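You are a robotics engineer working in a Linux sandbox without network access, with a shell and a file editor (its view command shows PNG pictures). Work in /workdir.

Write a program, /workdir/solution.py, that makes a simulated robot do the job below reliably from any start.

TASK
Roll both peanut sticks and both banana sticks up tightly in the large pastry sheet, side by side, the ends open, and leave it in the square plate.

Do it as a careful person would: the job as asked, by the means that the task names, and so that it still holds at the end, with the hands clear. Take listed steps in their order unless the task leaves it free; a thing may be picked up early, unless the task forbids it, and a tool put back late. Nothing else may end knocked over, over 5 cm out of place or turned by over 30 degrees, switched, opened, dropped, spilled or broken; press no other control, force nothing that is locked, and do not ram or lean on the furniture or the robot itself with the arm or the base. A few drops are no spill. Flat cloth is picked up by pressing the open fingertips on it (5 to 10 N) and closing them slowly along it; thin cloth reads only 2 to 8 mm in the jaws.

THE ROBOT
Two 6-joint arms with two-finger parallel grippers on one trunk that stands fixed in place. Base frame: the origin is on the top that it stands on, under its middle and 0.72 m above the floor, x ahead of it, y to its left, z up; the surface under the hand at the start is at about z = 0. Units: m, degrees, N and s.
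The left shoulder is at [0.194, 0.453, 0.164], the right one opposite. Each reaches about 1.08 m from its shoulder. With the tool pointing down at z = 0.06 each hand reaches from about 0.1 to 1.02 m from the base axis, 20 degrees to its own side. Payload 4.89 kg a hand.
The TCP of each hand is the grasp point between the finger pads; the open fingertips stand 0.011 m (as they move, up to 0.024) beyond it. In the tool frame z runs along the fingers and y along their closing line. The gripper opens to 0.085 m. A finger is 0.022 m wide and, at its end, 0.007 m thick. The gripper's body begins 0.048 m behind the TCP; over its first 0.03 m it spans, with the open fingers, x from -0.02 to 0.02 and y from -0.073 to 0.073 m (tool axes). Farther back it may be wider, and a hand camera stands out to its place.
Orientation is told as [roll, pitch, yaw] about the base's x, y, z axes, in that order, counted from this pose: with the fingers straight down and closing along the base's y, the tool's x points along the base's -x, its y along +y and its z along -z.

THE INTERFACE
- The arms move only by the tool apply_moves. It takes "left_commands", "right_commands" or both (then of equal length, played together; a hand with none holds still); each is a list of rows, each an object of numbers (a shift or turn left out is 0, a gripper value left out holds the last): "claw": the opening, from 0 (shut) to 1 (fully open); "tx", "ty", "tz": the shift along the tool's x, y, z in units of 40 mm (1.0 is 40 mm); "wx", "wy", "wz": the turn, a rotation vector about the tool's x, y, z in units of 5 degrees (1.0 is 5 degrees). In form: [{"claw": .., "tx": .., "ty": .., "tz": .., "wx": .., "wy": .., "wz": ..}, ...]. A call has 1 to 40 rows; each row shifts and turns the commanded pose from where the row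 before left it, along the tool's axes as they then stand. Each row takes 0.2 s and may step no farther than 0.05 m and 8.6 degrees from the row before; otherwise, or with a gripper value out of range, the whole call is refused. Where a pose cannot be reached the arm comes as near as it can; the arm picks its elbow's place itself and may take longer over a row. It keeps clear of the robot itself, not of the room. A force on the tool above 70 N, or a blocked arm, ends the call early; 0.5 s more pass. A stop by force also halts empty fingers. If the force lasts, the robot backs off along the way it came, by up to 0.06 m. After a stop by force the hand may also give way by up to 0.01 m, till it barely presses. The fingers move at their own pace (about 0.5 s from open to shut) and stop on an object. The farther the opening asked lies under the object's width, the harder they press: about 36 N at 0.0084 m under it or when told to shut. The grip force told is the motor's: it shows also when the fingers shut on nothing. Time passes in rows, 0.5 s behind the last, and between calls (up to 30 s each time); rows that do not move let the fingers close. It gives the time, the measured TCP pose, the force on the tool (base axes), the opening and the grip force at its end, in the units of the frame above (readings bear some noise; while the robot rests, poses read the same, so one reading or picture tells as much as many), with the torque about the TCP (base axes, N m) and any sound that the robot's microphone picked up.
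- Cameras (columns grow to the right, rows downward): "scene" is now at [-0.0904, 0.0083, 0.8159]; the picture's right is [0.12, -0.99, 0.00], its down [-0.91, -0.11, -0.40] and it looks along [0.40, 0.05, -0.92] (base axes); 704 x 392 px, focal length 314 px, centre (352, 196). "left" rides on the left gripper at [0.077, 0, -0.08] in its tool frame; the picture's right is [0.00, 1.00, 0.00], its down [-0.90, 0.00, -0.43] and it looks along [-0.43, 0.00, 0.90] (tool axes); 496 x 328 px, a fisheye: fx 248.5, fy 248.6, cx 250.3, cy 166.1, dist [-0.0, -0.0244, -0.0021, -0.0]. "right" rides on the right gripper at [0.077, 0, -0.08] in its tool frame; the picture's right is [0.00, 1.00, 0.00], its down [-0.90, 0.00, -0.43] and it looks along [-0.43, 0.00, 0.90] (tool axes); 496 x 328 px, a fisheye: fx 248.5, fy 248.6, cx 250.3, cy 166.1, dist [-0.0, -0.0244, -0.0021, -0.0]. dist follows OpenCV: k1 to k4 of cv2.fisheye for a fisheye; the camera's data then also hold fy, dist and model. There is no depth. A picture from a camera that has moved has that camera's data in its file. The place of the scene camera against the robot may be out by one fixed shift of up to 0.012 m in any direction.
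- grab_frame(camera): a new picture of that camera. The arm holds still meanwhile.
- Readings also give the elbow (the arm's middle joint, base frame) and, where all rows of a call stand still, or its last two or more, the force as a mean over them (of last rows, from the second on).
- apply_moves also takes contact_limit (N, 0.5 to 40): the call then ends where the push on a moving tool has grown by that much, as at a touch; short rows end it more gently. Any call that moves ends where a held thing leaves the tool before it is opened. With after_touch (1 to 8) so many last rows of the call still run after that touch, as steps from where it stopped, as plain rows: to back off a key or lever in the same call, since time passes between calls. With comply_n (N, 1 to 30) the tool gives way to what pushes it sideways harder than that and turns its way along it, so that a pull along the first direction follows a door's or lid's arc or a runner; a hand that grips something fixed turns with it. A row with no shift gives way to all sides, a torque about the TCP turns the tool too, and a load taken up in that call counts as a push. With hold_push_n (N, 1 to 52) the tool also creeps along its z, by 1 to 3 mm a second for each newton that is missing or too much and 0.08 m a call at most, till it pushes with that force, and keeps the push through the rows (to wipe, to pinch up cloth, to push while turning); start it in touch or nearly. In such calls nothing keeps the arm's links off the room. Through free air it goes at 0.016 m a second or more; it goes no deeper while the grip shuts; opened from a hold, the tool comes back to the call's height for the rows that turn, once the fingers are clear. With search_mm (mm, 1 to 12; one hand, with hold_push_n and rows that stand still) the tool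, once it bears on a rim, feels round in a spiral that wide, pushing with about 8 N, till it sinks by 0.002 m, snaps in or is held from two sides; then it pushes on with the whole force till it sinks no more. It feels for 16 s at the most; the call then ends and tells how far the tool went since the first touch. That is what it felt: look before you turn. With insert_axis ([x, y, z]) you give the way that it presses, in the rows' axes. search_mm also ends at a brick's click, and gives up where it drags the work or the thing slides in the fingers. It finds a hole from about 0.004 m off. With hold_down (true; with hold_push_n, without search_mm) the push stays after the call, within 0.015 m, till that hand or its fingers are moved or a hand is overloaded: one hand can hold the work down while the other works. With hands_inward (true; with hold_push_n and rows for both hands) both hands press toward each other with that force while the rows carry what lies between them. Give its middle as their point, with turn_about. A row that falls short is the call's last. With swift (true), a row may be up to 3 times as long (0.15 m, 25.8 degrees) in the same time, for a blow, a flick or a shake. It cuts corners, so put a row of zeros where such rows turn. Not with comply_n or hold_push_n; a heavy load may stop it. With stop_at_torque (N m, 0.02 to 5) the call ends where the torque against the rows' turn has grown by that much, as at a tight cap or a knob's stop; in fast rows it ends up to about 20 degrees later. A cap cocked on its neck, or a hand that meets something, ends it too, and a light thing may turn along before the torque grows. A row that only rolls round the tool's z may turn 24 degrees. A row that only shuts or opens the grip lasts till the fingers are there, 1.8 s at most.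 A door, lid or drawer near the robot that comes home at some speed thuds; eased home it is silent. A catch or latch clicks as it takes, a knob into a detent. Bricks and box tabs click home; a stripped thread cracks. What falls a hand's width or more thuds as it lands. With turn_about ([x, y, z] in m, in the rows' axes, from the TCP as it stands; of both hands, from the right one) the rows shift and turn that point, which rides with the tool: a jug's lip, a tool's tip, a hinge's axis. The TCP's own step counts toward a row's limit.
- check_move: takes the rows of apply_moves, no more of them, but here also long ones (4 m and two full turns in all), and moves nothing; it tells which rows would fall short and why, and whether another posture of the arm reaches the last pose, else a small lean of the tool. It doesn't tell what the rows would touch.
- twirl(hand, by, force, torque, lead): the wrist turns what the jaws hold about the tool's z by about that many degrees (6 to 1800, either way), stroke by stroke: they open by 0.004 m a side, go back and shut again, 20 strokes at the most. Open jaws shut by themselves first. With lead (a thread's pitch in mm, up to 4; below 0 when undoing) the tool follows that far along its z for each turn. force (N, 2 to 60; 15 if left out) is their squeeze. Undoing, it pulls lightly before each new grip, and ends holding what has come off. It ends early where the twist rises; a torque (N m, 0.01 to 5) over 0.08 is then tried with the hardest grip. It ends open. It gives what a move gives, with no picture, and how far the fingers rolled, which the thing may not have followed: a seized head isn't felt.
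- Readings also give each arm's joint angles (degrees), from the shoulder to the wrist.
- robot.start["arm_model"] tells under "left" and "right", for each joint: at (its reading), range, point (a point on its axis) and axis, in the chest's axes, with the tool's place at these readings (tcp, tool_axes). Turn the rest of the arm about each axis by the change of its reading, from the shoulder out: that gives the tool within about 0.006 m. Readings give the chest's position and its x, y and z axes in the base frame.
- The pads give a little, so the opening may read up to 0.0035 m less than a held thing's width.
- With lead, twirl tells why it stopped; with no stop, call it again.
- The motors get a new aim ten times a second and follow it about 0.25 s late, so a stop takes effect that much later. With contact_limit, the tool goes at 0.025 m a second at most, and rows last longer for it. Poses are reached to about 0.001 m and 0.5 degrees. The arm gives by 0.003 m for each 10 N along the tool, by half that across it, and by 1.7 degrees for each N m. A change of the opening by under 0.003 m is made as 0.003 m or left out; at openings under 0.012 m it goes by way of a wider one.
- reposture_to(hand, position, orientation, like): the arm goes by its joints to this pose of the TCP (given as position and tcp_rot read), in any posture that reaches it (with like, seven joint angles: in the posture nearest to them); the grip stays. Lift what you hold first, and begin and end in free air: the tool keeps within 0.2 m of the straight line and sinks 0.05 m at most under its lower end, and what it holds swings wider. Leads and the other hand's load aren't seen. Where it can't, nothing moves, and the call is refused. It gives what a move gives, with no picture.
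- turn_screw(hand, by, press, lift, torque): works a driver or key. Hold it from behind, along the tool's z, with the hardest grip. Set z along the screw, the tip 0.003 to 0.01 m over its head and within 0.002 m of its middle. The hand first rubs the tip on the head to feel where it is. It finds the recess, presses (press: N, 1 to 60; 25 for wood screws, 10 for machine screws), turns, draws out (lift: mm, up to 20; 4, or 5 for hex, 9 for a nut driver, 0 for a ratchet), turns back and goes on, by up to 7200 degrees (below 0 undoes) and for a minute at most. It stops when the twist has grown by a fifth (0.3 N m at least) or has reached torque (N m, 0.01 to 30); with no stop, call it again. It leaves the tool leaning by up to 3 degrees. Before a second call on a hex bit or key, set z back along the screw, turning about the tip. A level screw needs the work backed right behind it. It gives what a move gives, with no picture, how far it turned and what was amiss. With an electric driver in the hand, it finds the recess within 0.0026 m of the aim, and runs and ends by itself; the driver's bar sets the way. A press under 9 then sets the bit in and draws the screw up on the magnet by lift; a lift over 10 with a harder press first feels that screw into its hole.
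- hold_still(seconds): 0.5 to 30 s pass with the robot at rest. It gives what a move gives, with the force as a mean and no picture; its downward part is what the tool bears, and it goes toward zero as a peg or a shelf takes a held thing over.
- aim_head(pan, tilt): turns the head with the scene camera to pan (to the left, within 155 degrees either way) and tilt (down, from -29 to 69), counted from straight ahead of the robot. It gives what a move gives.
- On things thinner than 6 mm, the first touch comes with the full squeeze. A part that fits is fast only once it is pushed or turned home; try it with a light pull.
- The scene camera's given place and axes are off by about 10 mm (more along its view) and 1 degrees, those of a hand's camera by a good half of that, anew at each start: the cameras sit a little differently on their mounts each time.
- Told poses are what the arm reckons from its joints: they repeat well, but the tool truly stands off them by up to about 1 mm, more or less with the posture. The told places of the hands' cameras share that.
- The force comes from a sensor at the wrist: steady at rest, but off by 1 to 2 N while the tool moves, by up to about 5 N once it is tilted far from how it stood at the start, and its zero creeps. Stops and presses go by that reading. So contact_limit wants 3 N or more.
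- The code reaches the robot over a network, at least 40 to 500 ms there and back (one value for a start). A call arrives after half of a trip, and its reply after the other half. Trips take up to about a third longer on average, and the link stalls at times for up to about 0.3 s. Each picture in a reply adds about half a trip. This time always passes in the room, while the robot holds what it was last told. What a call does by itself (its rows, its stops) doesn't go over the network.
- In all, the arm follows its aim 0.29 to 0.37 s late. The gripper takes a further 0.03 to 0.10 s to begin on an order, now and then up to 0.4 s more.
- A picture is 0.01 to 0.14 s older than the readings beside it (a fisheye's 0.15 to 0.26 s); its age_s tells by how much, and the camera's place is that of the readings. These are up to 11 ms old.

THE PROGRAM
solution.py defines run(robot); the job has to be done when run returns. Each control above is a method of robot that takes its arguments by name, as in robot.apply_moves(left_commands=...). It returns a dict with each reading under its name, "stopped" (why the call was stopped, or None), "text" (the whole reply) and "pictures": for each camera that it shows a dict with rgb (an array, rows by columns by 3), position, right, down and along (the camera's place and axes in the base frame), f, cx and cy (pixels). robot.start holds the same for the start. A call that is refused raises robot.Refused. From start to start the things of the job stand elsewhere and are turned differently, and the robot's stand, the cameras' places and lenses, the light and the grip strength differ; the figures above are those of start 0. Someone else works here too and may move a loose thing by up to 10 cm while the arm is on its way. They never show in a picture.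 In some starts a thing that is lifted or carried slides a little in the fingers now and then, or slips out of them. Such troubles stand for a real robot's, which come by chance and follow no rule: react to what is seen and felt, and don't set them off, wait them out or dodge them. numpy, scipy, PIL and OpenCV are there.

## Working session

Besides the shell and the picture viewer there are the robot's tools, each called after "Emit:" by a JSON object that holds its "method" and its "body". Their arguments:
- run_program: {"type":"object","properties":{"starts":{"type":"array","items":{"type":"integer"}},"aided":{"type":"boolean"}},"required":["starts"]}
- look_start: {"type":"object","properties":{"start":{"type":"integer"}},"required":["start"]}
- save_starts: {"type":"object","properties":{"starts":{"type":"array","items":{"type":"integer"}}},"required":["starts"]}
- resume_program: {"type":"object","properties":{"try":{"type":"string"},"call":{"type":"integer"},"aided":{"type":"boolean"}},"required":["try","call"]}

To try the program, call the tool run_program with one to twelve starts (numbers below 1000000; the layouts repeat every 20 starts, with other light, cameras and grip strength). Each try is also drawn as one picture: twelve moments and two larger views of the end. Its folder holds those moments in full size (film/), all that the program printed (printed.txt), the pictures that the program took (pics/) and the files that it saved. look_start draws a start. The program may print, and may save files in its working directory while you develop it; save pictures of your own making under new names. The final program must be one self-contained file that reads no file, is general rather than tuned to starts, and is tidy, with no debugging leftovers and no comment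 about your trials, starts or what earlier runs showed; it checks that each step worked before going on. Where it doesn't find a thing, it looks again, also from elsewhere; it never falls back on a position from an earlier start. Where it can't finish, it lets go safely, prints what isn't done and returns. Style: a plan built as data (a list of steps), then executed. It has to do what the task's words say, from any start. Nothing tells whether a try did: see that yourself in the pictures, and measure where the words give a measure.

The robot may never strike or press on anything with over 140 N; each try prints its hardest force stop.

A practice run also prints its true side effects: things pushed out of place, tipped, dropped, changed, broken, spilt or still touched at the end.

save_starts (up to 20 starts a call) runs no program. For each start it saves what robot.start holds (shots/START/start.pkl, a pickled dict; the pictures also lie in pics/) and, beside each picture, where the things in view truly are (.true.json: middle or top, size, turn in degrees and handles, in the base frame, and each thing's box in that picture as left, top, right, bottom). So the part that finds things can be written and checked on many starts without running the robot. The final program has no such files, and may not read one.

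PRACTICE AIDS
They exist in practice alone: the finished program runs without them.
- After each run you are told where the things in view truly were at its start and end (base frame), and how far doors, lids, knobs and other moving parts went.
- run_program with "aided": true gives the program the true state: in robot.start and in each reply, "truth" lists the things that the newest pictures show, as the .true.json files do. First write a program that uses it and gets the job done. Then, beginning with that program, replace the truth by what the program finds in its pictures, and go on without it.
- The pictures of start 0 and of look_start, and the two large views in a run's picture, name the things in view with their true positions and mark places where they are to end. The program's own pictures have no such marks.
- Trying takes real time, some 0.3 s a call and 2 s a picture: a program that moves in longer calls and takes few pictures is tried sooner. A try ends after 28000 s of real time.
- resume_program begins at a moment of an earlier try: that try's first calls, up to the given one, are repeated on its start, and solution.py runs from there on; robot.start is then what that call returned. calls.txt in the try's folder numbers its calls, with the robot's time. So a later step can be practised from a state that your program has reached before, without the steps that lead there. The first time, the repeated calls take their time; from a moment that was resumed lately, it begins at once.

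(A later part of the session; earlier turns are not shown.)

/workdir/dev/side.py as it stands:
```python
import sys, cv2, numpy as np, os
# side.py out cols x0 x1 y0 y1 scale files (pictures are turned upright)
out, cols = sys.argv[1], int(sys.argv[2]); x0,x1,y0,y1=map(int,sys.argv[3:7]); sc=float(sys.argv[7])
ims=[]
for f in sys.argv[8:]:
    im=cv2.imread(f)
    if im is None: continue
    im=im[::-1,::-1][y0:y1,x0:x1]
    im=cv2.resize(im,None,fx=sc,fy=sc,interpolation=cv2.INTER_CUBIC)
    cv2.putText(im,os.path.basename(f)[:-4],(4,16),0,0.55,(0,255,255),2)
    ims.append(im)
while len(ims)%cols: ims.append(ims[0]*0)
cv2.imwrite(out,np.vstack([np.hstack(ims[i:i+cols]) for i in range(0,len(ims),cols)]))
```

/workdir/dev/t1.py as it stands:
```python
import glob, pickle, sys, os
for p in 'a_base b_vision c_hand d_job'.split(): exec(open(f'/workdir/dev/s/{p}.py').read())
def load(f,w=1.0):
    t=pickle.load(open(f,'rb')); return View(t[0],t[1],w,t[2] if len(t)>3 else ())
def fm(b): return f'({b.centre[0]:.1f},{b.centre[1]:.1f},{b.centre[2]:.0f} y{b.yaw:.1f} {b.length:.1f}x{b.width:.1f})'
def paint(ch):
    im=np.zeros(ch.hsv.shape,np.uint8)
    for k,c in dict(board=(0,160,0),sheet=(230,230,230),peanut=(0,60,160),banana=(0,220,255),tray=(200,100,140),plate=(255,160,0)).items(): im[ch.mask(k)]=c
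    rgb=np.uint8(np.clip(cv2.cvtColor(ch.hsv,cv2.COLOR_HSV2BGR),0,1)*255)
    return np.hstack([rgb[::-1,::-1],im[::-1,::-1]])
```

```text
truly, at the end (base frame, m): large pastry sheet middle [0.473, -0.153, 0.026], its own corners [[0.499, -0.212, 0.028], [0.417, -0.122, 0.027], [0.452, -0.09, 0.026], [0.533, -0.183, 0.03]], 25% lying open; peanut stick middle [0.479, -0.147, 0.013], turned -47.0 degrees; peanut stick middle [0.466, -0.158, 0.013], turned -47.0 degrees; square plate middle [0.48, -0.151, 0.018], turned 90.0 degrees; peanut roll middle [0.514, -0.115, 0.009], turned 123.0 degrees; peanut roll middle [0.521, -0.104, 0.009], turned 123.0 degrees; peanut roll middle [0.53, -0.097, 0.009], turned 123.0 degrees; peanut roll middle [0.538, -0.091, 0.011], turned 126.0 degrees; wide bowl middle [0.462, 0.073, 0.041], turned 90.0 degrees; pastry wrapper middle [0.462, 0.064, 0.01], its own corners [[0.491, 0.054, 0.012], [0.475, 0.09, 0.008], [0.436, 0.077, 0.006], [0.453, 0.034, 0.01]], 100% lying open; pastry wrapper middle [0.469, 0.066, 0.01], its own corners [[0.505, 0.062, 0.014], [0.477, 0.097, 0.006], [0.435, 0.071, 0.006], [0.457, 0.034, 0.01]], 100% lying open; pastry wrapper middle [0.483, 0.06, 0.011], its own corners [[0.51, 0.041, 0.022], [0.496, 0.085, 0.009], [0.455, 0.077, 0.008], [0.466, 0.039, 0.01]], 100% lying open; pastry wrapper middle [0.48, 0.066, 0.009], its own corners [[0.514, 0.048, 0.023], [0.493, 0.091, 0.008], [0.448, 0.084, 0.006], [0.462, 0.042, 0.008]], 100% lying open; pastry wrapper middle [0.484, 0.073, 0.008], its own corners [[0.517, 0.057, 0.022], [0.499, 0.096, 0.011], [0.452, 0.088, 0.006], [0.464, 0.049, 0.008]], 100% lying open; pastry wrapper middle [0.481, 0.077, 0.007], its own corners [[0.516, 0.066, 0.02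], [0.495, 0.106, 0.012], [0.445, 0.085, 0.005], [0.463, 0.05, 0.008]], 100% lying open; pastry wrapper middle [0.498, 0.088, 0.01], its own corners [[0.517, 0.068, 0.02], [0.508, 0.111, 0.027], [0.481, 0.107, 0.004], [0.481, 0.062, 0.004]], 93% lying open
The roll lies in the plate.

start 1006: the program ran to its end; ended at 250 s after 159 calls; force stops 0; side effects: none; picture: runs/084_start1006/film.png
truly, at the start (base frame, m): plate top [0.48, -0.201, 0.004], turned 90.0 degrees; large pastry sheet middle [0.244, 0.005, 0.008], its own corners [[0.154, 0.081, 0.008], [0.137, -0.043, 0.008], [0.333, -0.071, 0.008], [0.35, 0.053, 0.008]], 100% lying open; peanut stick middle [0.243, 0.294, 0.012], turned 0.0 degrees; peanut stick middle [0.243, 0.253, 0.012], turned 0.0 degrees; banana stick middle [0.243, 0.212, 0.012], turned 0.0 degrees; banana stick middle [0.243, 0.171, 0.012], turned 0.0 degrees; wide bowl middle [0.462, 0.023, 0.041], turned 90.0 degrees; pastry wrapper middle [0.483, 0.01, 0.011], its own corners [[0.51, -0.009, 0.022], [0.496, 0.035, 0.009], [0.455, 0.027, 0.008], [0.466, -0.011, 0.01]], 100% lying open; pastry wrapper middle [0.462, 0.014, 0.01], its own corners [[0.491, 0.004, 0.012], [0.475, 0.04, 0.008], [0.436, 0.027, 0.006], [0.453, -0.016, 0.01]], 100% lying open; pastry wrapper middle [0.469, 0.016, 0.01], its own corners [[0.505, 0.012, 0.014], [0.477, 0.047, 0.006], [0.435, 0.021, 0.006], [0.457, -0.016, 0.01]], 100% lying open; pastry wrapper middle [0.466, 0.003, 0.009], its own corners [[0.494, -0.014, 0.015], [0.487, 0.025, 0.008], [0.439, 0.019, 0.005], [0.443, -0.019, 0.01]], 100% lying open; pastry wrapper middle [0.48, 0.016, 0.009], its own corners [[0.514, -0.002, 0.023], [0.493, 0.041, 0.008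], [0.448, 0.034, 0.006], [0.462, -0.008, 0.008]], 100% lying open; pastry wrapper middle [0.462, 0.018, 0.009], its own corners [[0.487, 0.001, 0.011], [0.484, 0.044, 0.006], [0.439, 0.032, 0.006], [0.437, -0.007, 0.006]], 100% lying open; pastry wrapper middle [0.475, -0.001, 0.008], its own corners [[0.499, -0.017, 0.019], [0.501, 0.021, 0.006], [0.445, 0.015, 0.005], [0.454, -0.022, 0.01]], 100% lying open; pastry wrapper middle [0.484, 0.023, 0.008], its own corners [[0.517, 0.007, 0.022], [0.499, 0.046, 0.011], [0.452, 0.038, 0.006], [0.464, -0.001, 0.008]], 100% lying open; pastry wrapper middle [0.498, 0.038, 0.01], its own corners [[0.517, 0.018, 0.02], [0.508, 0.061, 0.027], [0.481, 0.057, 0.004], [0.481, 0.012, 0.004]], 93% lying open
truly, at the end (base frame, m): large pastry sheet middle [0.476, -0.202, 0.024], its own corners [[0.506, -0.258, 0.036], [0.422, -0.17, 0.036], [0.453, -0.139, 0.02], [0.534, -0.232, 0.021]], 25% lying open; peanut stick middle [0.48, -0.2, 0.013], turned -46.0 degrees; peanut stick middle [0.467, -0.21, 0.013], turned -46.0 degrees; square plate middle [0.48, -0.201, 0.018], turned 90.0 degrees; peanut roll middle [0.514, -0.165, 0.009], turned 123.0 degrees; peanut roll middle [0.521, -0.154, 0.009], turned 123.0 degrees; peanut roll middle [0.53, -0.147, 0.009], turned 123.0 degrees; peanut roll middle [0.538, -0.141, 0.011], turned 126.0 degrees; pastry wrapper middle [0.475, -0.001, 0.008], its own corners [[0.499, -0.017, 0.019], [0.501, 0.021, 0.006], [0.445, 0.015, 0.005], [0.454, -0.022, 0.01]], 100% lying open; wide bowl middle [0.462, 0.023, 0.041], turned 90.0 degrees; pastry wrapper middle [0.462, 0.014, 0.01], its own corners [[0.491, 0.004, 0.012], [0.475, 0.04, 0.008], [0.436, 0.027, 0.006], [0.453, -0.016, 0.01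]], 100% lying open; pastry wrapper middle [0.469, 0.016, 0.01], its own corners [[0.505, 0.012, 0.014], [0.477, 0.047, 0.006], [0.435, 0.021, 0.006], [0.457, -0.016, 0.01]], 100% lying open; pastry wrapper middle [0.483, 0.01, 0.011], its own corners [[0.51, -0.009, 0.022], [0.496, 0.035, 0.009], [0.455, 0.027, 0.008], [0.466, -0.011, 0.01]], 100% lying open; pastry wrapper middle [0.48, 0.016, 0.009], its own corners [[0.514, -0.002, 0.023], [0.493, 0.041, 0.008], [0.448, 0.034, 0.006], [0.462, -0.008, 0.008]], 100% lying open; pastry wrapper middle [0.484, 0.023, 0.008], its own corners [[0.517, 0.007, 0.022], [0.499, 0.046, 0.011], [0.452, 0.038, 0.006], [0.464, -0.001, 0.008]], 100% lying open; pastry wrapper middle [0.481, 0.027, 0.007], its own corners [[0.516, 0.016, 0.02], [0.495, 0.056, 0.012], [0.445, 0.035, 0.005], [0.463, 0.0, 0.008]], 100% lying open
The roll lies in the plate.

start 1007: the program ran to its end; ended at 235 s after 154 calls; force stops 0; side effects: none; picture: runs/084_start1007/film.png
truly, at the start (base frame, m): plate top [0.43, -0.151, 0.004], turned 90.0 degrees; large pastry sheet middle [0.184, 0.05, 0.008], its own corners [[0.091, 0.122, 0.008], [0.079, -0.003, 0.008], [0.276, -0.022, 0.008], [0.288, 0.102, 0.008]], 100% lying open; peanut stick middle [0.183, 0.342, 0.012], turned 1.0 degrees; peanut stick middle [0.184, 0.301, 0.012], turned 1.0 degrees; banana stick middle [0.185, 0.26, 0.012], turned 1.0 degrees; banana stick middle [0.186, 0.219, 0.012], turned 1.0 degrees; wide bowl middle [0.412, 0.073, 0.041], turned 90.0 degrees; pastry wrapper middle [0.433, 0.06, 0.011], its own corners [[0.46, 0.041, 0.022], [0.446, 0.085, 0.009], [0.405, 0.077, 0.008], [0.416, 0.039, 0.01]], 100% lying open; pastry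 wrapper middle [0.425, 0.049, 0.008], its own corners [[0.449, 0.033, 0.019], [0.451, 0.071, 0.006], [0.395, 0.065, 0.005], [0.404, 0.028, 0.01]], 100% lying open; pastry wrapper middle [0.43, 0.066, 0.009], its own corners [[0.464, 0.048, 0.023], [0.443, 0.091, 0.008], [0.398, 0.084, 0.006], [0.412, 0.042, 0.008]], 100% lying open; pastry wrapper middle [0.416, 0.053, 0.009], its own corners [[0.444, 0.036, 0.015], [0.437, 0.075, 0.008], [0.389, 0.069, 0.005], [0.393, 0.031, 0.01]], 100% lying open; pastry wrapper middle [0.419, 0.066, 0.01], its own corners [[0.455, 0.062, 0.014], [0.427, 0.097, 0.006], [0.385, 0.071, 0.006], [0.407, 0.034, 0.01]], 100% lying open; pastry wrapper middle [0.434, 0.073, 0.008], its own corners [[0.467, 0.057, 0.022], [0.449, 0.096, 0.011], [0.402, 0.088, 0.006], [0.414, 0.049, 0.008]], 100% lying open; pastry wrapper middle [0.448, 0.088, 0.01], its own corners [[0.467, 0.068, 0.02], [0.458, 0.111, 0.027], [0.431, 0.107, 0.004], [0.431, 0.062, 0.004]], 93% lying open; pastry wrapper middle [0.412, 0.064, 0.01], its own corners [[0.441, 0.054, 0.012], [0.425, 0.09, 0.008], [0.386, 0.077, 0.006], [0.403, 0.034, 0.01]], 100% lying open; pastry wrapper middle [0.414, 0.044, 0.006], its own corners [[0.435, 0.035, 0.007], [0.416, 0.072, 0.004], [0.392, 0.052, 0.004], [0.411, 0.019, 0.019]], 100% lying open
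truly, at the end (base frame, m): large pastry sheet middle [0.426, -0.15, 0.023], its own corners [[0.458, -0.205, 0.036], [0.375, -0.117, 0.036], [0.399, -0.09, 0.02], [0.484, -0.18, 0.021]], 26% lying open; peanut stick middle [0.43, -0.147, 0.013], turned -46.0 degrees; peanut stick middle [0.417, -0.158, 0.013], turned -46.0 degrees; square plate middle [0.43, -0.151, 0.018], turned 90.0 degrees; peanut roll middle [0.464, -0.115, 0.009], turned 123.0 degrees; peanut roll middle [0.471, -0.104, 0.009], turned 123.0 degrees; peanut roll middle [0.48, -0.097, 0.009], turned 123.0 degrees; peanut roll middle [0.488, -0.091, 0.011], turned 126.0 degrees; wide bowl middle [0.412, 0.073, 0.041], turned 90.0 degrees; pastry wrapper middle [0.419, 0.066, 0.01], its own corners [[0.455, 0.062, 0.014], [0.427, 0.097, 0.006], [0.385, 0.071, 0.006], [0.407, 0.034, 0.01]], 100% lying open; pastry wrapper middle [0.433, 0.06, 0.011], its own corners [[0.46, 0.041, 0.022], [0.446, 0.085, 0.009], [0.405, 0.077, 0.008], [0.416, 0.039, 0.01]], 100% lying open; pastry wrapper middle [0.43, 0.066, 0.009], its own corners [[0.464, 0.048, 0.023], [0.443, 0.091, 0.008], [0.398, 0.084, 0.006], [0.412, 0.042, 0.008]], 100% lying open; pastry wrapper middle [0.434, 0.073, 0.008], its own corners [[0.467, 0.057, 0.022], [0.449, 0.096, 0.011], [0.402, 0.088, 0.006], [0.414, 0.049, 0.008]], 100% lying open; pastry wrapper middle [0.431, 0.077, 0.007], its own corners [[0.466, 0.066, 0.02], [0.445, 0.106, 0.012], [0.395, 0.085, 0.005], [0.413, 0.05, 0.008]], 100% lying open; pastry wrapper middle [0.448, 0.088, 0.01], its own corners [[0.467, 0.068, 0.02], [0.458, 0.111, 0.027], [0.431, 0.107, 0.004], [0.431, 0.062, 0.004]], 93% lying open; rolling board middle [0.184, 0.05, 0.004], turned -96.0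 degrees
The roll lies in the plate.

start 1011: the program ran to its end; ended at 230 s after 156 calls; force stops 0; side effects: none; picture: runs/084_start1011/film.png
truly, at the start (base frame, m): plate top [0.48, -0.151, 0.004], turned 90.0 degrees; large pastry sheet middle [0.243, 0.052, 0.008], its own corners [[0.146, 0.118, 0.008], [0.142, -0.007, 0.008], [0.34, -0.014, 0.008], [0.344, 0.111, 0.008]], 100% lying open; peanut stick middle [0.243, 0.344, 0.012], turned 0.0 degrees; peanut stick middle [0.243, 0.303, 0.012], turned 0.0 degrees; banana stick middle [0.243, 0.262, 0.012], turned 0.0 degrees; banana stick middle [0.243, 0.221, 0.012], turned 0.0 degrees; wide bowl middle [0.462, 0.073, 0.041], turned 90.0 degrees; pastry wrapper middle [0.462, 0.064, 0.01], its own corners [[0.491, 0.054, 0.012], [0.475, 0.09, 0.008], [0.436, 0.077, 0.006], [0.453, 0.034, 0.01]], 100% lying open; pastry wrapper middle [0.466, 0.053, 0.009], its own corners [[0.494, 0.036, 0.015], [0.487, 0.075, 0.008], [0.439, 0.069, 0.005], [0.443, 0.031, 0.01]], 100% lying open; pastry wrapper middle [0.469, 0.066, 0.01], its own corners [[0.505, 0.062, 0.014], [0.477, 0.097, 0.006], [0.435, 0.071, 0.006], [0.457, 0.034, 0.01]], 100% lying open; pastry wrapper middle [0.475, 0.049, 0.008], its own corners [[0.499, 0.033, 0.019], [0.501, 0.071, 0.006], [0.445, 0.065, 0.005], [0.454, 0.028, 0.01]], 100% lying open; pastry wrapper middle [0.483, 0.06, 0.011], its own corners [[0.51, 0.041, 0.022], [0.496, 0.085, 0.009], [0.455, 0.077, 0.008], [0.466, 0.039, 0.01]], 100% lying open; pastry wrapper middle [0.48, 0.066, 0.009], its own corners [[0.514, 0.048, 0.023], [0.493, 0.091, 0.008], [0.448, 0.084, 0.006], [0.462, 0.042, 0.008]], 100% lying open; pastry wrapper middle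 [0.484, 0.073, 0.008], its own corners [[0.517, 0.057, 0.022], [0.499, 0.096, 0.011], [0.452, 0.088, 0.006], [0.464, 0.049, 0.008]], 100% lying open; pastry wrapper middle [0.481, 0.077, 0.007], its own corners [[0.516, 0.066, 0.02], [0.495, 0.106, 0.012], [0.445, 0.085, 0.005], [0.463, 0.05, 0.008]], 100% lying open; pastry wrapper middle [0.498, 0.088, 0.01], its own corners [[0.517, 0.068, 0.02], [0.508, 0.111, 0.027], [0.481, 0.107, 0.004], [0.481, 0.062, 0.004]], 93% lying open
truly, at the end (base frame, m): large pastry sheet middle [0.476, -0.152, 0.023], its own corners [[0.509, -0.205, 0.037], [0.424, -0.119, 0.036], [0.449, -0.092, 0.02], [0.535, -0.182, 0.021]], 25% lying open; peanut stick middle [0.478, -0.149, 0.013], turned -46.0 degrees; peanut stick middle [0.467, -0.161, 0.013], turned -46.0 degrees; square plate middle [0.48, -0.151, 0.018], turned 90.0 degrees; peanut roll middle [0.514, -0.115, 0.009], turned 123.0 degrees; peanut roll middle [0.521, -0.104, 0.009], turned 123.0 degrees; peanut roll middle [0.53, -0.097, 0.009], turned 123.0 degrees; peanut roll middle [0.538, -0.091, 0.011], turned 126.0 degrees; pastry wrapper middle [0.475, 0.049, 0.008], its own corners [[0.499, 0.033, 0.019], [0.501, 0.071, 0.006], [0.445, 0.065, 0.005], [0.454, 0.028, 0.01]], 100% lying open; wide bowl middle [0.462, 0.073, 0.041], turned 90.0 degrees; pastry wrapper middle [0.462, 0.064, 0.01], its own corners [[0.491, 0.054, 0.012], [0.475, 0.09, 0.008], [0.436, 0.077, 0.006], [0.453, 0.034, 0.01]], 100% lying open; pastry wrapper middle [0.469, 0.066, 0.01], its own corners [[0.505, 0.062, 0.014], [0.477, 0.097, 0.006], [0.435, 0.071, 0.006], [0.457, 0.034, 0.01]], 100% lying open; pastry wrapper middle [0.483, 0.06, 0.011], its own corners [[0.51, 0.041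, 0.022], [0.496, 0.085, 0.009], [0.455, 0.077, 0.008], [0.466, 0.039, 0.01]], 100% lying open; pastry wrapper middle [0.48, 0.066, 0.009], its own corners [[0.514, 0.048, 0.023], [0.493, 0.091, 0.008], [0.448, 0.084, 0.006], [0.462, 0.042, 0.008]], 100% lying open; pastry wrapper middle [0.484, 0.073, 0.008], its own corners [[0.517, 0.057, 0.022], [0.499, 0.096, 0.011], [0.452, 0.088, 0.006], [0.464, 0.049, 0.008]], 100% lying open; pastry wrapper middle [0.481, 0.077, 0.007], its own corners [[0.516, 0.066, 0.02], [0.495, 0.106, 0.012], [0.445, 0.085, 0.005], [0.463, 0.05, 0.008]], 100% lying open
The roll lies in the plate.

start 1012: the program ran to its end; ended at 224 s after 153 calls; force stops 0; side effects: none; picture: runs/084_start1012/film.png
truly, at the start (base frame, m): plate top [0.485, -0.203, 0.004], turned 90.0 degrees; large pastry sheet middle [0.269, 0.002, 0.008], its own corners [[0.171, 0.066, 0.008], [0.169, -0.059, 0.008], [0.367, -0.062, 0.008], [0.369, 0.063, 0.008]], 100% lying open; peanut stick middle [0.243, 0.294, 0.012], turned 0.0 degrees; peanut stick middle [0.243, 0.253, 0.012], turned 0.0 degrees; banana stick middle [0.243, 0.212, 0.012], turned 0.0 degrees; banana stick middle [0.243, 0.171, 0.012], turned 0.0 degrees; wide bowl middle [0.462, 0.023, 0.041], turned 90.0 degrees; pastry wrapper middle [0.462, 0.014, 0.01], its own corners [[0.491, 0.004, 0.012], [0.475, 0.04, 0.008], [0.436, 0.027, 0.006], [0.453, -0.016, 0.01]], 100% lying open; pastry wrapper middle [0.469, 0.016, 0.01], its own corners [[0.505, 0.012, 0.014], [0.477, 0.047, 0.006], [0.435, 0.021, 0.006], [0.457, -0.016, 0.01]], 100% lying open; pastry wrapper middle [0.498, 0.038, 0.01], its own corners [[0.517, 0.018, 0.02], [0.508, 0.061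, 0.027], [0.481, 0.057, 0.004], [0.481, 0.012, 0.004]], 93% lying open; pastry wrapper middle [0.483, 0.01, 0.011], its own corners [[0.51, -0.009, 0.022], [0.496, 0.035, 0.009], [0.455, 0.027, 0.008], [0.466, -0.011, 0.01]], 100% lying open; pastry wrapper middle [0.462, 0.018, 0.009], its own corners [[0.487, 0.001, 0.011], [0.484, 0.044, 0.006], [0.439, 0.032, 0.006], [0.437, -0.007, 0.006]], 100% lying open; pastry wrapper middle [0.48, 0.016, 0.009], its own corners [[0.514, -0.002, 0.023], [0.493, 0.041, 0.008], [0.448, 0.034, 0.006], [0.462, -0.008, 0.008]], 100% lying open; pastry wrapper middle [0.484, 0.023, 0.008], its own corners [[0.517, 0.007, 0.022], [0.499, 0.046, 0.011], [0.452, 0.038, 0.006], [0.464, -0.001, 0.008]], 100% lying open; pastry wrapper middle [0.481, 0.027, 0.007], its own corners [[0.516, 0.016, 0.02], [0.495, 0.056, 0.012], [0.445, 0.035, 0.005], [0.463, 0.0, 0.008]], 100% lying open; pastry wrapper middle [0.466, 0.003, 0.009], its own corners [[0.494, -0.014, 0.015], [0.487, 0.025, 0.008], [0.439, 0.019, 0.005], [0.443, -0.019, 0.01]], 100% lying open
truly, at the end (base frame, m): plate top [0.485, -0.203, 0.004], turned 90.0 degrees; large pastry sheet middle [0.478, -0.204, 0.027], its own corners [[0.512, -0.257, 0.043], [0.442, -0.163, 0.044], [0.455, -0.143, 0.024], [0.536, -0.236, 0.026]], 24% lying open; peanut stick middle [0.483, -0.198, 0.013], turned -47.0 degrees; peanut stick middle [0.47, -0.209, 0.013], turned -47.0 degrees; banana stick middle [0.483, -0.198, 0.029], turned -47.0 degrees; banana stick middle [0.47, -0.209, 0.029], turned -47.0 degrees; square plate middle [0.485, -0.203, 0.018], turned 90.0 degrees; peanut roll middle [0.519, -0.167, 0.009], turned 123.0 degrees; peanut roll middle [0.526, -0.156,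 0.009], turned 123.0 degrees; peanut roll middle [0.536, -0.149, 0.009], turned 123.0 degrees; peanut roll middle [0.544, -0.143, 0.011], turned 126.0 degrees; wide bowl middle [0.462, 0.023, 0.041], turned 90.0 degrees; pastry wrapper middle [0.462, 0.014, 0.01], its own corners [[0.491, 0.004, 0.012], [0.475, 0.04, 0.008], [0.436, 0.027, 0.006], [0.453, -0.016, 0.01]], 100% lying open; pastry wrapper middle [0.483, 0.01, 0.011], its own corners [[0.51, -0.009, 0.022], [0.496, 0.035, 0.009], [0.455, 0.027, 0.008], [0.466, -0.011, 0.01]], 100% lying open; pastry wrapper middle [0.469, 0.016, 0.01], its own corners [[0.505, 0.012, 0.014], [0.477, 0.047, 0.006], [0.435, 0.021, 0.006], [0.457, -0.016, 0.01]], 100% lying open; pastry wrapper middle [0.48, 0.016, 0.009], its own corners [[0.514, -0.002, 0.023], [0.493, 0.041, 0.008], [0.448, 0.034, 0.006], [0.462, -0.008, 0.008]], 100% lying open
The roll lies in the plate.

start 1014: the program ran to its end; ended at 274 s after 160 calls; force stops 0; side effects: none; picture: runs/084_start1014/film.png
truly, at the start (base frame, m): plate top [0.43, -0.251, 0.004], turned 90.0 degrees; large pastry sheet middle [0.203, -0.035, 0.008], its own corners [[0.104, 0.028, 0.008], [0.103, -0.097, 0.008], [0.301, -0.098, 0.008], [0.302, 0.027, 0.008]], 100% lying open; peanut stick middle [0.193, 0.244, 0.012], turned 0.0 degrees; peanut stick middle [0.193, 0.203, 0.012], turned 0.0 degrees; banana stick middle [0.193, 0.162, 0.012], turned 0.0 degrees; banana stick middle [0.193, 0.121, 0.012], turned 0.0 degrees; peanut roll middle [0.569, -0.019, 0.009], turned 106.0 degrees; wide bowl middle [0.412, -0.027, 0.041], turned 90.0 degrees; container lid middle [0.586, -0.013, 0.003], turned 88.0 degrees; peanut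 roll middle [0.488, -0.191, 0.011], turned 126.0 degrees; pastry wrapper middle [0.433, -0.04, 0.011], its own corners [[0.46, -0.059, 0.022], [0.446, -0.015, 0.009], [0.405, -0.023, 0.008], [0.416, -0.061, 0.01]], 100% lying open; peanut roll middle [0.48, -0.197, 0.009], turned 123.0 degrees; pastry wrapper middle [0.448, -0.012, 0.01], its own corners [[0.467, -0.032, 0.02], [0.458, 0.011, 0.027], [0.431, 0.007, 0.004], [0.431, -0.038, 0.004]], 93% lying open; pastry wrapper middle [0.43, -0.034, 0.009], its own corners [[0.464, -0.052, 0.023], [0.443, -0.009, 0.008], [0.398, -0.016, 0.006], [0.412, -0.058, 0.008]], 100% lying open; pastry wrapper middle [0.434, -0.027, 0.008], its own corners [[0.467, -0.043, 0.022], [0.449, -0.004, 0.011], [0.402, -0.012, 0.006], [0.414, -0.051, 0.008]], 100% lying open; pastry wrapper middle [0.425, -0.051, 0.008], its own corners [[0.449, -0.067, 0.019], [0.451, -0.029, 0.006], [0.395, -0.035, 0.005], [0.404, -0.072, 0.01]], 100% lying open
truly, at the end (base frame, m): plate top [0.429, -0.251, 0.004], turned 90.0 degrees; large pastry sheet middle [0.422, -0.253, 0.026], its own corners [[0.447, -0.312, 0.026], [0.37, -0.225, 0.025], [0.398, -0.191, 0.025], [0.482, -0.281, 0.027]], 25% lying open; peanut stick middle [0.427, -0.247, 0.013], turned -46.0 degrees; peanut stick middle [0.416, -0.258, 0.013], turned -46.0 degrees; banana stick middle [0.427, -0.247, 0.029], turned -46.0 degrees; banana stick middle [0.415, -0.258, 0.029], turned -46.0 degrees; square plate middle [0.43, -0.251, 0.018], turned 90.0 degrees; peanut roll middle [0.464, -0.215, 0.009], turned 123.0 degrees; peanut roll middle [0.471, -0.204, 0.009], turned 123.0 degrees; peanut roll middle [0.48, -0.197, 0.009], turned 123.0 degrees; peanut roll middle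 [0.488, -0.191, 0.011], turned 126.0 degrees; wide bowl middle [0.412, -0.027, 0.041], turned 90.0 degrees; pastry wrapper middle [0.412, -0.036, 0.01], its own corners [[0.441, -0.046, 0.012], [0.425, -0.01, 0.008], [0.386, -0.023, 0.006], [0.403, -0.066, 0.01]], 100% lying open; pastry wrapper middle [0.419, -0.034, 0.01], its own corners [[0.455, -0.038, 0.014], [0.427, -0.003, 0.006], [0.385, -0.029, 0.006], [0.407, -0.066, 0.01]], 100% lying open; pastry wrapper middle [0.433, -0.04, 0.011], its own corners [[0.46, -0.059, 0.022], [0.446, -0.015, 0.009], [0.405, -0.023, 0.008], [0.416, -0.061, 0.01]], 100% lying open; pastry wrapper middle [0.43, -0.034, 0.009], its own corners [[0.464, -0.052, 0.023], [0.443, -0.009, 0.008], [0.398, -0.016, 0.006], [0.412, -0.058, 0.008]], 100% lying open
The roll lies in the plate.

start 1001: the program ran to its end; ended at 266 s after 155 calls; force stops 0; side effects: none; picture: runs/084_start1001/film.png
truly, at the start (base frame, m): plate top [0.48, -0.151, 0.004], turned 90.0 degrees; large pastry sheet middle [0.267, 0.051, 0.008], its own corners [[0.166, 0.111, 0.008], [0.17, -0.014, 0.008], [0.368, -0.009, 0.008], [0.364, 0.116, 0.008]], 100% lying open; peanut stick middle [0.243, 0.344, 0.012], turned 0.0 degrees; peanut stick middle [0.243, 0.303, 0.012], turned 0.0 degrees; banana stick middle [0.243, 0.262, 0.012], turned 0.0 degrees; banana stick middle [0.243, 0.221, 0.012], turned 0.0 degrees; wide bowl middle [0.462, 0.073, 0.041], turned 90.0 degrees; pastry wrapper middle [0.462, 0.064, 0.01], its own corners [[0.491, 0.054, 0.012], [0.475, 0.09, 0.008], [0.436, 0.077, 0.006], [0.453, 0.034, 0.01]], 100% lying open; pastry wrapper middle [0.469, 0.066, 0.01], its own corners [[0.505, 0.062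, 0.014], [0.477, 0.097, 0.006], [0.435, 0.071, 0.006], [0.457, 0.034, 0.01]], 100% lying open; pastry wrapper middle [0.483, 0.06, 0.011], its own corners [[0.51, 0.041, 0.022], [0.496, 0.085, 0.009], [0.455, 0.077, 0.008], [0.466, 0.039, 0.01]], 100% lying open; pastry wrapper middle [0.498, 0.088, 0.01], its own corners [[0.517, 0.068, 0.02], [0.508, 0.111, 0.027], [0.481, 0.107, 0.004], [0.481, 0.062, 0.004]], 93% lying open; pastry wrapper middle [0.462, 0.068, 0.009], its own corners [[0.487, 0.051, 0.011], [0.484, 0.094, 0.006], [0.439, 0.082, 0.006], [0.437, 0.043, 0.006]], 100% lying open; pastry wrapper middle [0.48, 0.066, 0.009], its own corners [[0.514, 0.048, 0.023], [0.493, 0.091, 0.008], [0.448, 0.084, 0.006], [0.462, 0.042, 0.008]], 100% lying open; pastry wrapper middle [0.484, 0.073, 0.008], its own corners [[0.517, 0.057, 0.022], [0.499, 0.096, 0.011], [0.452, 0.088, 0.006], [0.464, 0.049, 0.008]], 100% lying open; pastry wrapper middle [0.466, 0.053, 0.009], its own corners [[0.494, 0.036, 0.015], [0.487, 0.075, 0.008], [0.439, 0.069, 0.005], [0.443, 0.031, 0.01]], 100% lying open; pastry wrapper middle [0.481, 0.077, 0.007], its own corners [[0.516, 0.066, 0.02], [0.495, 0.106, 0.012], [0.445, 0.085, 0.005], [0.463, 0.05, 0.008]], 100% lying open
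truly, at the end (base frame, m): plate top [0.48, -0.151, 0.004], turned 90.0 degrees; large pastry sheet middle [0.473, -0.154, 0.027], its own corners [[0.499, -0.212, 0.029], [0.441, -0.112, 0.043], [0.449, -0.094, 0.023], [0.532, -0.183, 0.029]], 25% lying open; peanut stick middle [0.478, -0.148, 0.013], turned -46.0 degrees; peanut stick middle [0.466, -0.159, 0.013], turned -46.0 degrees; banana stick middle [0.466, -0.159, 0.029], turned -46.0 degrees; square plate middle [0.48, -0.151, 0.018], turned 90.0 degrees; peanut roll middle [0.514, -0.115, 0.009], turned 123.0 degrees; peanut roll middle [0.521, -0.104, 0.009], turned 123.0 degrees; peanut roll middle [0.53, -0.097, 0.009], turned 123.0 degrees; peanut roll middle [0.538, -0.091, 0.011], turned 126.0 degrees; wide bowl middle [0.462, 0.073, 0.041], turned 90.0 degrees; pastry wrapper middle [0.462, 0.064, 0.01], its own corners [[0.491, 0.054, 0.012], [0.475, 0.09, 0.008], [0.436, 0.077, 0.006], [0.453, 0.034, 0.01]], 100% lying open; pastry wrapper middle [0.469, 0.066, 0.01], its own corners [[0.505, 0.062, 0.014], [0.477, 0.097, 0.006], [0.435, 0.071, 0.006], [0.457, 0.034, 0.01]], 100% lying open; pastry wrapper middle [0.483, 0.06, 0.011], its own corners [[0.51, 0.041, 0.022], [0.496, 0.085, 0.009], [0.455, 0.077, 0.008], [0.466, 0.039, 0.01]], 100% lying open; pastry wrapper middle [0.48, 0.066, 0.009], its own corners [[0.514, 0.048, 0.023], [0.493, 0.091, 0.008], [0.448, 0.084, 0.006], [0.462, 0.042, 0.008]], 100% lying open; pastry wrapper middle [0.484, 0.073, 0.008], its own corners [[0.517, 0.057, 0.022], [0.499, 0.096, 0.011], [0.452, 0.088, 0.006], [0.464, 0.049, 0.008]], 100% lying open
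The roll lies in the plate.

start 1009: the program ran to its end; ended at 257 s after 154 calls; force stops 0; side effects: none; picture: runs/084_start1009/film.png
truly, at the start (base frame, m): plate top [0.48, -0.201, 0.004], turned 90.0 degrees; large pastry sheet middle [0.235, -0.003, 0.008], its own corners [[0.135, 0.058, 0.008], [0.136, -0.067, 0.008], [0.334, -0.065, 0.008], [0.333, 0.06, 0.008]], 100% lying open; peanut stick middle [0.237, 0.284, 0.012], turned 4.0 degrees; peanut stick middle [0.24, 0.243, 0.012], turned 4.0 degrees; banana stick middle [0.243, 0.202, 0.012], turned 4.0 degrees; banana stick middle [0.246, 0.161, 0.012], turned 4.0 degrees; wide bowl middle [0.462, 0.023, 0.041], turned 90.0 degrees; pastry wrapper middle [0.462, 0.015, 0.01], its own corners [[0.491, 0.004, 0.012], [0.475, 0.04, 0.008], [0.436, 0.028, 0.006], [0.453, -0.016, 0.01]], 100% lying open; pastry wrapper middle [0.498, 0.038, 0.01], its own corners [[0.517, 0.018, 0.02], [0.508, 0.061, 0.027], [0.481, 0.057, 0.004], [0.481, 0.013, 0.004]], 93% lying open; pastry wrapper middle [0.469, 0.016, 0.01], its own corners [[0.505, 0.012, 0.014], [0.477, 0.047, 0.006], [0.435, 0.021, 0.006], [0.457, -0.016, 0.01]], 100% lying open; pastry wrapper middle [0.483, 0.01, 0.011], its own corners [[0.51, -0.009, 0.022], [0.496, 0.035, 0.009], [0.455, 0.027, 0.008], [0.466, -0.011, 0.01]], 100% lying open; pastry wrapper middle [0.462, 0.018, 0.009], its own corners [[0.487, 0.001, 0.011], [0.484, 0.044, 0.006], [0.439, 0.032, 0.006], [0.437, -0.007, 0.006]], 100% lying open; pastry wrapper middle [0.48, 0.016, 0.009], its own corners [[0.514, -0.002, 0.023], [0.493, 0.041, 0.008], [0.448, 0.034, 0.006], [0.462, -0.007, 0.008]], 100% lying open; pastry wrapper middle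 [0.484, 0.023, 0.008], its own corners [[0.517, 0.008, 0.022], [0.499, 0.047, 0.011], [0.452, 0.038, 0.006], [0.464, -0.001, 0.008]], 100% lying open; pastry wrapper middle [0.481, 0.027, 0.007], its own corners [[0.516, 0.017, 0.02], [0.495, 0.057, 0.012], [0.445, 0.036, 0.005], [0.463, 0.0, 0.008]], 100% lying open; pastry wrapper middle [0.466, 0.003, 0.009], its own corners [[0.494, -0.014, 0.015], [0.487, 0.025, 0.008], [0.439, 0.019, 0.005], [0.443, -0.019, 0.01]], 100% lying open
truly, at the end (base frame, m): plate top [0.48, -0.201, 0.004], turned 90.0 degrees; large pastry sheet middle [0.476, -0.201, 0.023], its own corners [[0.506, -0.255, 0.036], [0.423, -0.166, 0.036], [0.449, -0.141, 0.019], [0.535, -0.232, 0.022]], 25% lying open; peanut stick middle [0.479, -0.199, 0.013], turned -46.0 degrees; peanut stick middle [0.467, -0.21, 0.013], turned -46.0 degrees; square plate middle [0.48, -0.201, 0.018], turned 90.0 degrees; peanut roll middle [0.514, -0.164, 0.009], turned 123.0 degrees; peanut roll middle [0.521, -0.154, 0.009], turned 123.0 degrees; peanut roll middle [0.53, -0.147, 0.009], turned 123.0 degrees; peanut roll middle [0.538, -0.141, 0.011], turned 126.0 degrees; wide bowl middle [0.462, 0.023, 0.041], turned 90.0 degrees; pastry wrapper middle [0.462, 0.015, 0.01], its own corners [[0.491, 0.004, 0.012], [0.475, 0.04, 0.008], [0.436, 0.028, 0.006], [0.453, -0.016, 0.01]], 100% lying open; pastry wrapper middle [0.469, 0.016, 0.01], its own corners [[0.505, 0.012, 0.014], [0.477, 0.047, 0.006], [0.435, 0.021, 0.006], [0.457, -0.016, 0.01]], 100% lying open; pastry wrapper middle [0.483, 0.01, 0.011], its own corners [[0.51, -0.009, 0.022], [0.496, 0.035, 0.009], [0.455, 0.027, 0.008], [0.466, -0.011, 0.01]], 100% lying open; pastry wrapper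 middle [0.48, 0.016, 0.009], its own corners [[0.514, -0.002, 0.023], [0.493, 0.041, 0.008], [0.448, 0.034, 0.006], [0.462, -0.007, 0.008]], 100% lying open; pastry wrapper middle [0.484, 0.023, 0.008], its own corners [[0.517, 0.008, 0.022], [0.499, 0.047, 0.011], [0.452, 0.038, 0.006], [0.464, -0.001, 0.008]], 100% lying open; pastry wrapper middle [0.481, 0.027, 0.007], its own corners [[0.516, 0.017, 0.02], [0.495, 0.057, 0.012], [0.445, 0.036, 0.005], [0.463, 0.0, 0.008]], 100% lying open
The roll lies in the plate.

start 1010: the program ran to its end; ended at 263 s after 153 calls; force stops 0; side effects: none; picture: runs/084_start1010/film.png
truly, at the start (base frame, m): plate top [0.48, -0.151, 0.004], turned 90.0 degrees; large pastry sheet middle [0.25, 0.043, 0.008], its own corners [[0.167, 0.125, 0.008], [0.14, 0.003, 0.008], [0.334, -0.039, 0.008], [0.36, 0.083, 0.008]], 100% lying open; peanut stick middle [0.24, 0.333, 0.012], turned 4.0 degrees; peanut stick middle [0.242, 0.292, 0.012], turned 4.0 degrees; banana stick middle [0.245, 0.251, 0.012], turned 4.0 degrees; banana stick middle [0.248, 0.21, 0.012], turned 4.0 degrees; wide bowl middle [0.462, 0.073, 0.041], turned 90.0 degrees; pastry wrapper middle [0.462, 0.064, 0.01], its own corners [[0.491, 0.054, 0.012], [0.475, 0.09, 0.008], [0.436, 0.077, 0.006], [0.453, 0.034, 0.01]], 100% lying open; pastry wrapper middle [0.483, 0.06, 0.011], its own corners [[0.51, 0.041, 0.022], [0.496, 0.085, 0.009], [0.455, 0.077, 0.008], [0.466, 0.039, 0.01]], 100% lying open; pastry wrapper middle [0.469, 0.066, 0.01], its own corners [[0.505, 0.062, 0.014], [0.477, 0.097, 0.006], [0.435, 0.071, 0.006], [0.457, 0.034, 0.01]], 100% lying open; pastry wrapper middle [0.466, 0.053, 0.009],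 its own corners [[0.494, 0.036, 0.015], [0.487, 0.075, 0.008], [0.439, 0.069, 0.005], [0.443, 0.031, 0.01]], 100% lying open; pastry wrapper middle [0.48, 0.066, 0.009], its own corners [[0.514, 0.048, 0.023], [0.493, 0.091, 0.008], [0.448, 0.084, 0.006], [0.462, 0.042, 0.008]], 100% lying open; pastry wrapper middle [0.462, 0.068, 0.009], its own corners [[0.487, 0.051, 0.011], [0.484, 0.094, 0.006], [0.439, 0.082, 0.006], [0.437, 0.043, 0.006]], 100% lying open; pastry wrapper middle [0.484, 0.073, 0.008], its own corners [[0.517, 0.057, 0.022], [0.499, 0.096, 0.011], [0.452, 0.088, 0.006], [0.464, 0.049, 0.008]], 100% lying open; pastry wrapper middle [0.475, 0.049, 0.008], its own corners [[0.499, 0.033, 0.019], [0.501, 0.071, 0.006], [0.445, 0.065, 0.005], [0.454, 0.028, 0.01]], 100% lying open; pastry wrapper middle [0.498, 0.088, 0.01], its own corners [[0.517, 0.068, 0.02], [0.508, 0.111, 0.027], [0.481, 0.107, 0.004], [0.481, 0.062, 0.004]], 93% lying open
truly, at the end (base frame, m): large pastry sheet middle [0.476, -0.149, 0.022], its own corners [[0.505, -0.201, 0.037], [0.427, -0.107, 0.04], [0.449, -0.091, 0.018], [0.532, -0.182, 0.02]], 26% lying open; peanut stick middle [0.479, -0.147, 0.013], turned -47.0 degrees; peanut stick middle [0.466, -0.158, 0.013], turned -47.0 degrees; square plate middle [0.48, -0.151, 0.018], turned 90.0 degrees; peanut roll middle [0.514, -0.115, 0.009], turned 123.0 degrees; peanut roll middle [0.521, -0.104, 0.009], turned 123.0 degrees; peanut roll middle [0.53, -0.097, 0.009], turned 123.0 degrees; peanut roll middle [0.538, -0.091, 0.011], turned 126.0 degrees; wide bowl middle [0.462, 0.073, 0.041], turned 90.0 degrees; pastry wrapper middle [0.462, 0.064, 0.01], its own corners [[0.491, 0.054, 0.012], [0.475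, 0.09, 0.008], [0.436, 0.077, 0.006], [0.453, 0.034, 0.01]], 100% lying open; pastry wrapper middle [0.469, 0.066, 0.01], its own corners [[0.505, 0.062, 0.014], [0.477, 0.097, 0.006], [0.435, 0.071, 0.006], [0.457, 0.034, 0.01]], 100% lying open; pastry wrapper middle [0.483, 0.06, 0.011], its own corners [[0.51, 0.041, 0.022], [0.496, 0.085, 0.009], [0.455, 0.077, 0.008], [0.466, 0.039, 0.01]], 100% lying open; pastry wrapper middle [0.48, 0.066, 0.009], its own corners [[0.514, 0.048, 0.023], [0.493, 0.091, 0.008], [0.448, 0.084, 0.006], [0.462, 0.042, 0.008]], 100% lying open; pastry wrapper middle [0.484, 0.073, 0.008], its own corners [[0.517, 0.057, 0.022], [0.499, 0.096, 0.011], [0.452, 0.088, 0.006], [0.464, 0.049, 0.008]], 100% lying open; pastry wrapper middle [0.481, 0.077, 0.007], its own corners [[0.516, 0.066, 0.02], [0.495, 0.106, 0.012], [0.445, 0.085, 0.005], [0.463, 0.05, 0.008]], 100% lying open; pastry wrapper middle [0.498, 0.088, 0.01], its own corners [[0.517, 0.068, 0.02], [0.508, 0.111, 0.027], [0.481, 0.107, 0.004], [0.481, 0.062, 0.004]], 93% lying open
The roll lies in the plate.

start 1000: the program ran to its end; ended at 304 s after 179 calls; force stops 0; side effects: none; picture: runs/084_start1000/film.png
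truly, at the start (base frame, m): plate top [0.43, -0.151, 0.004], turned 90.0 degrees; large pastry sheet middle [0.181, 0.062, 0.008], its own corners [[0.075, 0.112, 0.008], [0.091, -0.012, 0.008], [0.287, 0.012, 0.008], [0.272, 0.136, 0.008]], 100% lying open; peanut stick middle [0.193, 0.344, 0.012], turned 0.0 degrees; peanut stick middle [0.193, 0.303, 0.012], turned 0.0 degrees; banana stick middle [0.193, 0.262, 0.012], turned 0.0 degrees; banana stick middle [0.193, 0.221, 0.012], turned 0.0 degrees; wide bowl middle [0.412, 0.073, 0.041], turned 90.0 degrees; pastry wrapper middle [0.433, 0.06, 0.011], its own corners [[0.46, 0.041, 0.022], [0.446, 0.085, 0.009], [0.405, 0.077, 0.008], [0.416, 0.039, 0.01]], 100% lying open; pastry wrapper middle [0.425, 0.049, 0.008], its own corners [[0.449, 0.033, 0.019], [0.451, 0.071, 0.006], [0.395, 0.065, 0.005], [0.404, 0.028, 0.01]], 100% lying open; pastry wrapper middle [0.43, 0.066, 0.009], its own corners [[0.464, 0.048, 0.023], [0.443, 0.091, 0.008], [0.398, 0.084, 0.006], [0.412, 0.042, 0.008]], 100% lying open; pastry wrapper middle [0.416, 0.053, 0.009], its own corners [[0.444, 0.036, 0.015], [0.437, 0.075, 0.008], [0.389, 0.069, 0.005], [0.393, 0.031, 0.01]], 100% lying open; pastry wrapper middle [0.419, 0.066, 0.01], its own corners [[0.455, 0.062, 0.014], [0.427, 0.097, 0.006], [0.385, 0.071, 0.006], [0.407, 0.034, 0.01]], 100% lying open; pastry wrapper middle [0.434, 0.073, 0.008], its own corners [[0.467, 0.057, 0.022], [0.449, 0.096, 0.011], [0.402, 0.088, 0.006], [0.414, 0.049, 0.008]], 100% lying open; pastry wrapper middle [0.412, 0.064, 0.01], its own corners [[0.441, 0.054, 0.012], [0.425, 0.09, 0.008], [0.386, 0.077, 0.006], [0.403, 0.034, 0.01]], 100% lying open; pastry wrapper middle [0.414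, 0.044, 0.006], its own corners [[0.435, 0.035, 0.007], [0.416, 0.072, 0.004], [0.392, 0.052, 0.004], [0.411, 0.019, 0.019]], 100% lying open; pastry wrapper middle [0.448, 0.088, 0.01], its own corners [[0.467, 0.068, 0.02], [0.458, 0.111, 0.027], [0.431, 0.107, 0.004], [0.431, 0.062, 0.004]], 93% lying open
truly, at the end (base frame, m): large pastry sheet middle [0.423, -0.152, 0.026], its own corners [[0.449, -0.211, 0.028], [0.367, -0.124, 0.029], [0.402, -0.089, 0.028], [0.484, -0.18, 0.03]], 26% lying open; peanut stick middle [0.43, -0.148, 0.013], turned -46.0 degrees; peanut stick middle [0.417, -0.158, 0.013], turned -46.0 degrees; banana stick middle [0.416, -0.157, 0.029], turned -46.0 degrees; square plate middle [0.43, -0.151, 0.018], turned 90.0 degrees; peanut roll middle [0.464, -0.115, 0.009], turned 123.0 degrees; peanut roll middle [0.471, -0.104, 0.009], turned 123.0 degrees; peanut roll middle [0.48, -0.097, 0.009], turned 123.0 degrees; peanut roll middle [0.488, -0.091, 0.011], turned 126.0 degrees; wide bowl middle [0.412, 0.073, 0.041], turned 90.0 degrees; pastry wrapper middle [0.433, 0.06, 0.011], its own corners [[0.46, 0.041, 0.022], [0.446, 0.085, 0.009], [0.405, 0.077, 0.008], [0.416, 0.039, 0.01]], 100% lying open; pastry wrapper middle [0.43, 0.066, 0.009], its own corners [[0.464, 0.048, 0.023], [0.443, 0.091, 0.008], [0.398, 0.084, 0.006], [0.412, 0.042, 0.008]], 100% lying open; pastry wrapper middle [0.434, 0.073, 0.008], its own corners [[0.467, 0.057, 0.022], [0.449, 0.096, 0.011], [0.402, 0.088, 0.006], [0.414, 0.049, 0.008]], 100% lying open; pastry wrapper middle [0.431, 0.077, 0.007], its own corners [[0.466, 0.066, 0.02], [0.445, 0.106, 0.012], [0.395, 0.085, 0.005], [0.413, 0.05, 0.008]], 100% lying open; pastry wrapper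 middle [0.448, 0.088, 0.01], its own corners [[0.467, 0.068, 0.02], [0.458, 0.111, 0.027], [0.431, 0.107, 0.004], [0.431, 0.062, 0.004]], 93% lying open; rolling board middle [0.182, 0.062, 0.004], turned -83.0 degrees
The roll lies in the plate.
```

```bash
cd /workdir && python3 dev/side.py /tmp/e.png 4 130 370 60 260 1.6 runs/084_*/v*endview.png; ls runs/084_*/v*endview.png; grep -h '!!' runs/084_*/log.txt; python3 dev/dents.py runs/084_* | tail -30
```

```text
runs/084_start1000/v179_endview.png
runs/084_start1001/v155_endview.png
runs/084_start1002/v190_endview.png
runs/084_start1003/v154_endview.png
runs/084_start1005/v155_endview.png
runs/084_start1006/v159_endview.png
runs/084_start1007/v154_endview.png
runs/084_start1009/v154_endview.png
runs/084_start1010/v153_endview.png
runs/084_start1011/v156_endview.png
runs/084_start1012/v153_endview.png
runs/084_start1014/v160_endview.png
!! The roll lies in the plate.
!! The roll lies in the plate.
!! The roll lies in the plate.
!! The roll lies in the plate.
!! The roll lies in the plate.
!! The roll lies in the plate.
!! The roll lies in the plate.
!! The roll lies in the plate.
!! The roll lies in the plate.
!! The roll lies in the plate.
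!! The roll lies in the plate.
!! The roll lies in the plate.
084_1000 9/0:191 9/0:191 TURN 1/11:193 0/13:192 0/11:192 0/9:192 0/10:192 -0/9:192
084_1001 6/0:188 6/0:188 TURN -2/9:191 -1/7:190 -1/8:189
084_1002 10/-0:185 9/-0:185 TURN -0/7:178 0/10:178 -0/6:184 -0/3:184 0/7:182 0/5:182 -0/6:182 0/5:183
084_1003 9/-0:190 9/-0:190 TURN -4/10:193 -1/10:191 -1/11:190
084_1005 7/-0:191 7/0:191 TURN -4/10:195 -1/9:188 -0/10:191
084_1006 10/-1:187 9/-1:187 TURN -1/8:191 -0/7:190 1/7:189
084_1007 8/0:189 8/0:190 TURN -1/10:192 1/8:191
084_1009 7/-0:191 8/-1:191 TURN -2/10:194 0/7:193 1/7:193
084_1010 7/1:193 7/0:193 TURN -2/8:196 1/6:193 1/6:194
084_1011 8/0:190 8/0:190 TURN -0/9:193 -0/8:184 0/8:191
084_1012 8/-0:186 8/-0:186 TURN -4/13:191 -1/10:187 -1/10:186
084_1014 9/-0:191 9/-0:191 TURN -1/11:193 0/10:192 -0/9:192
```

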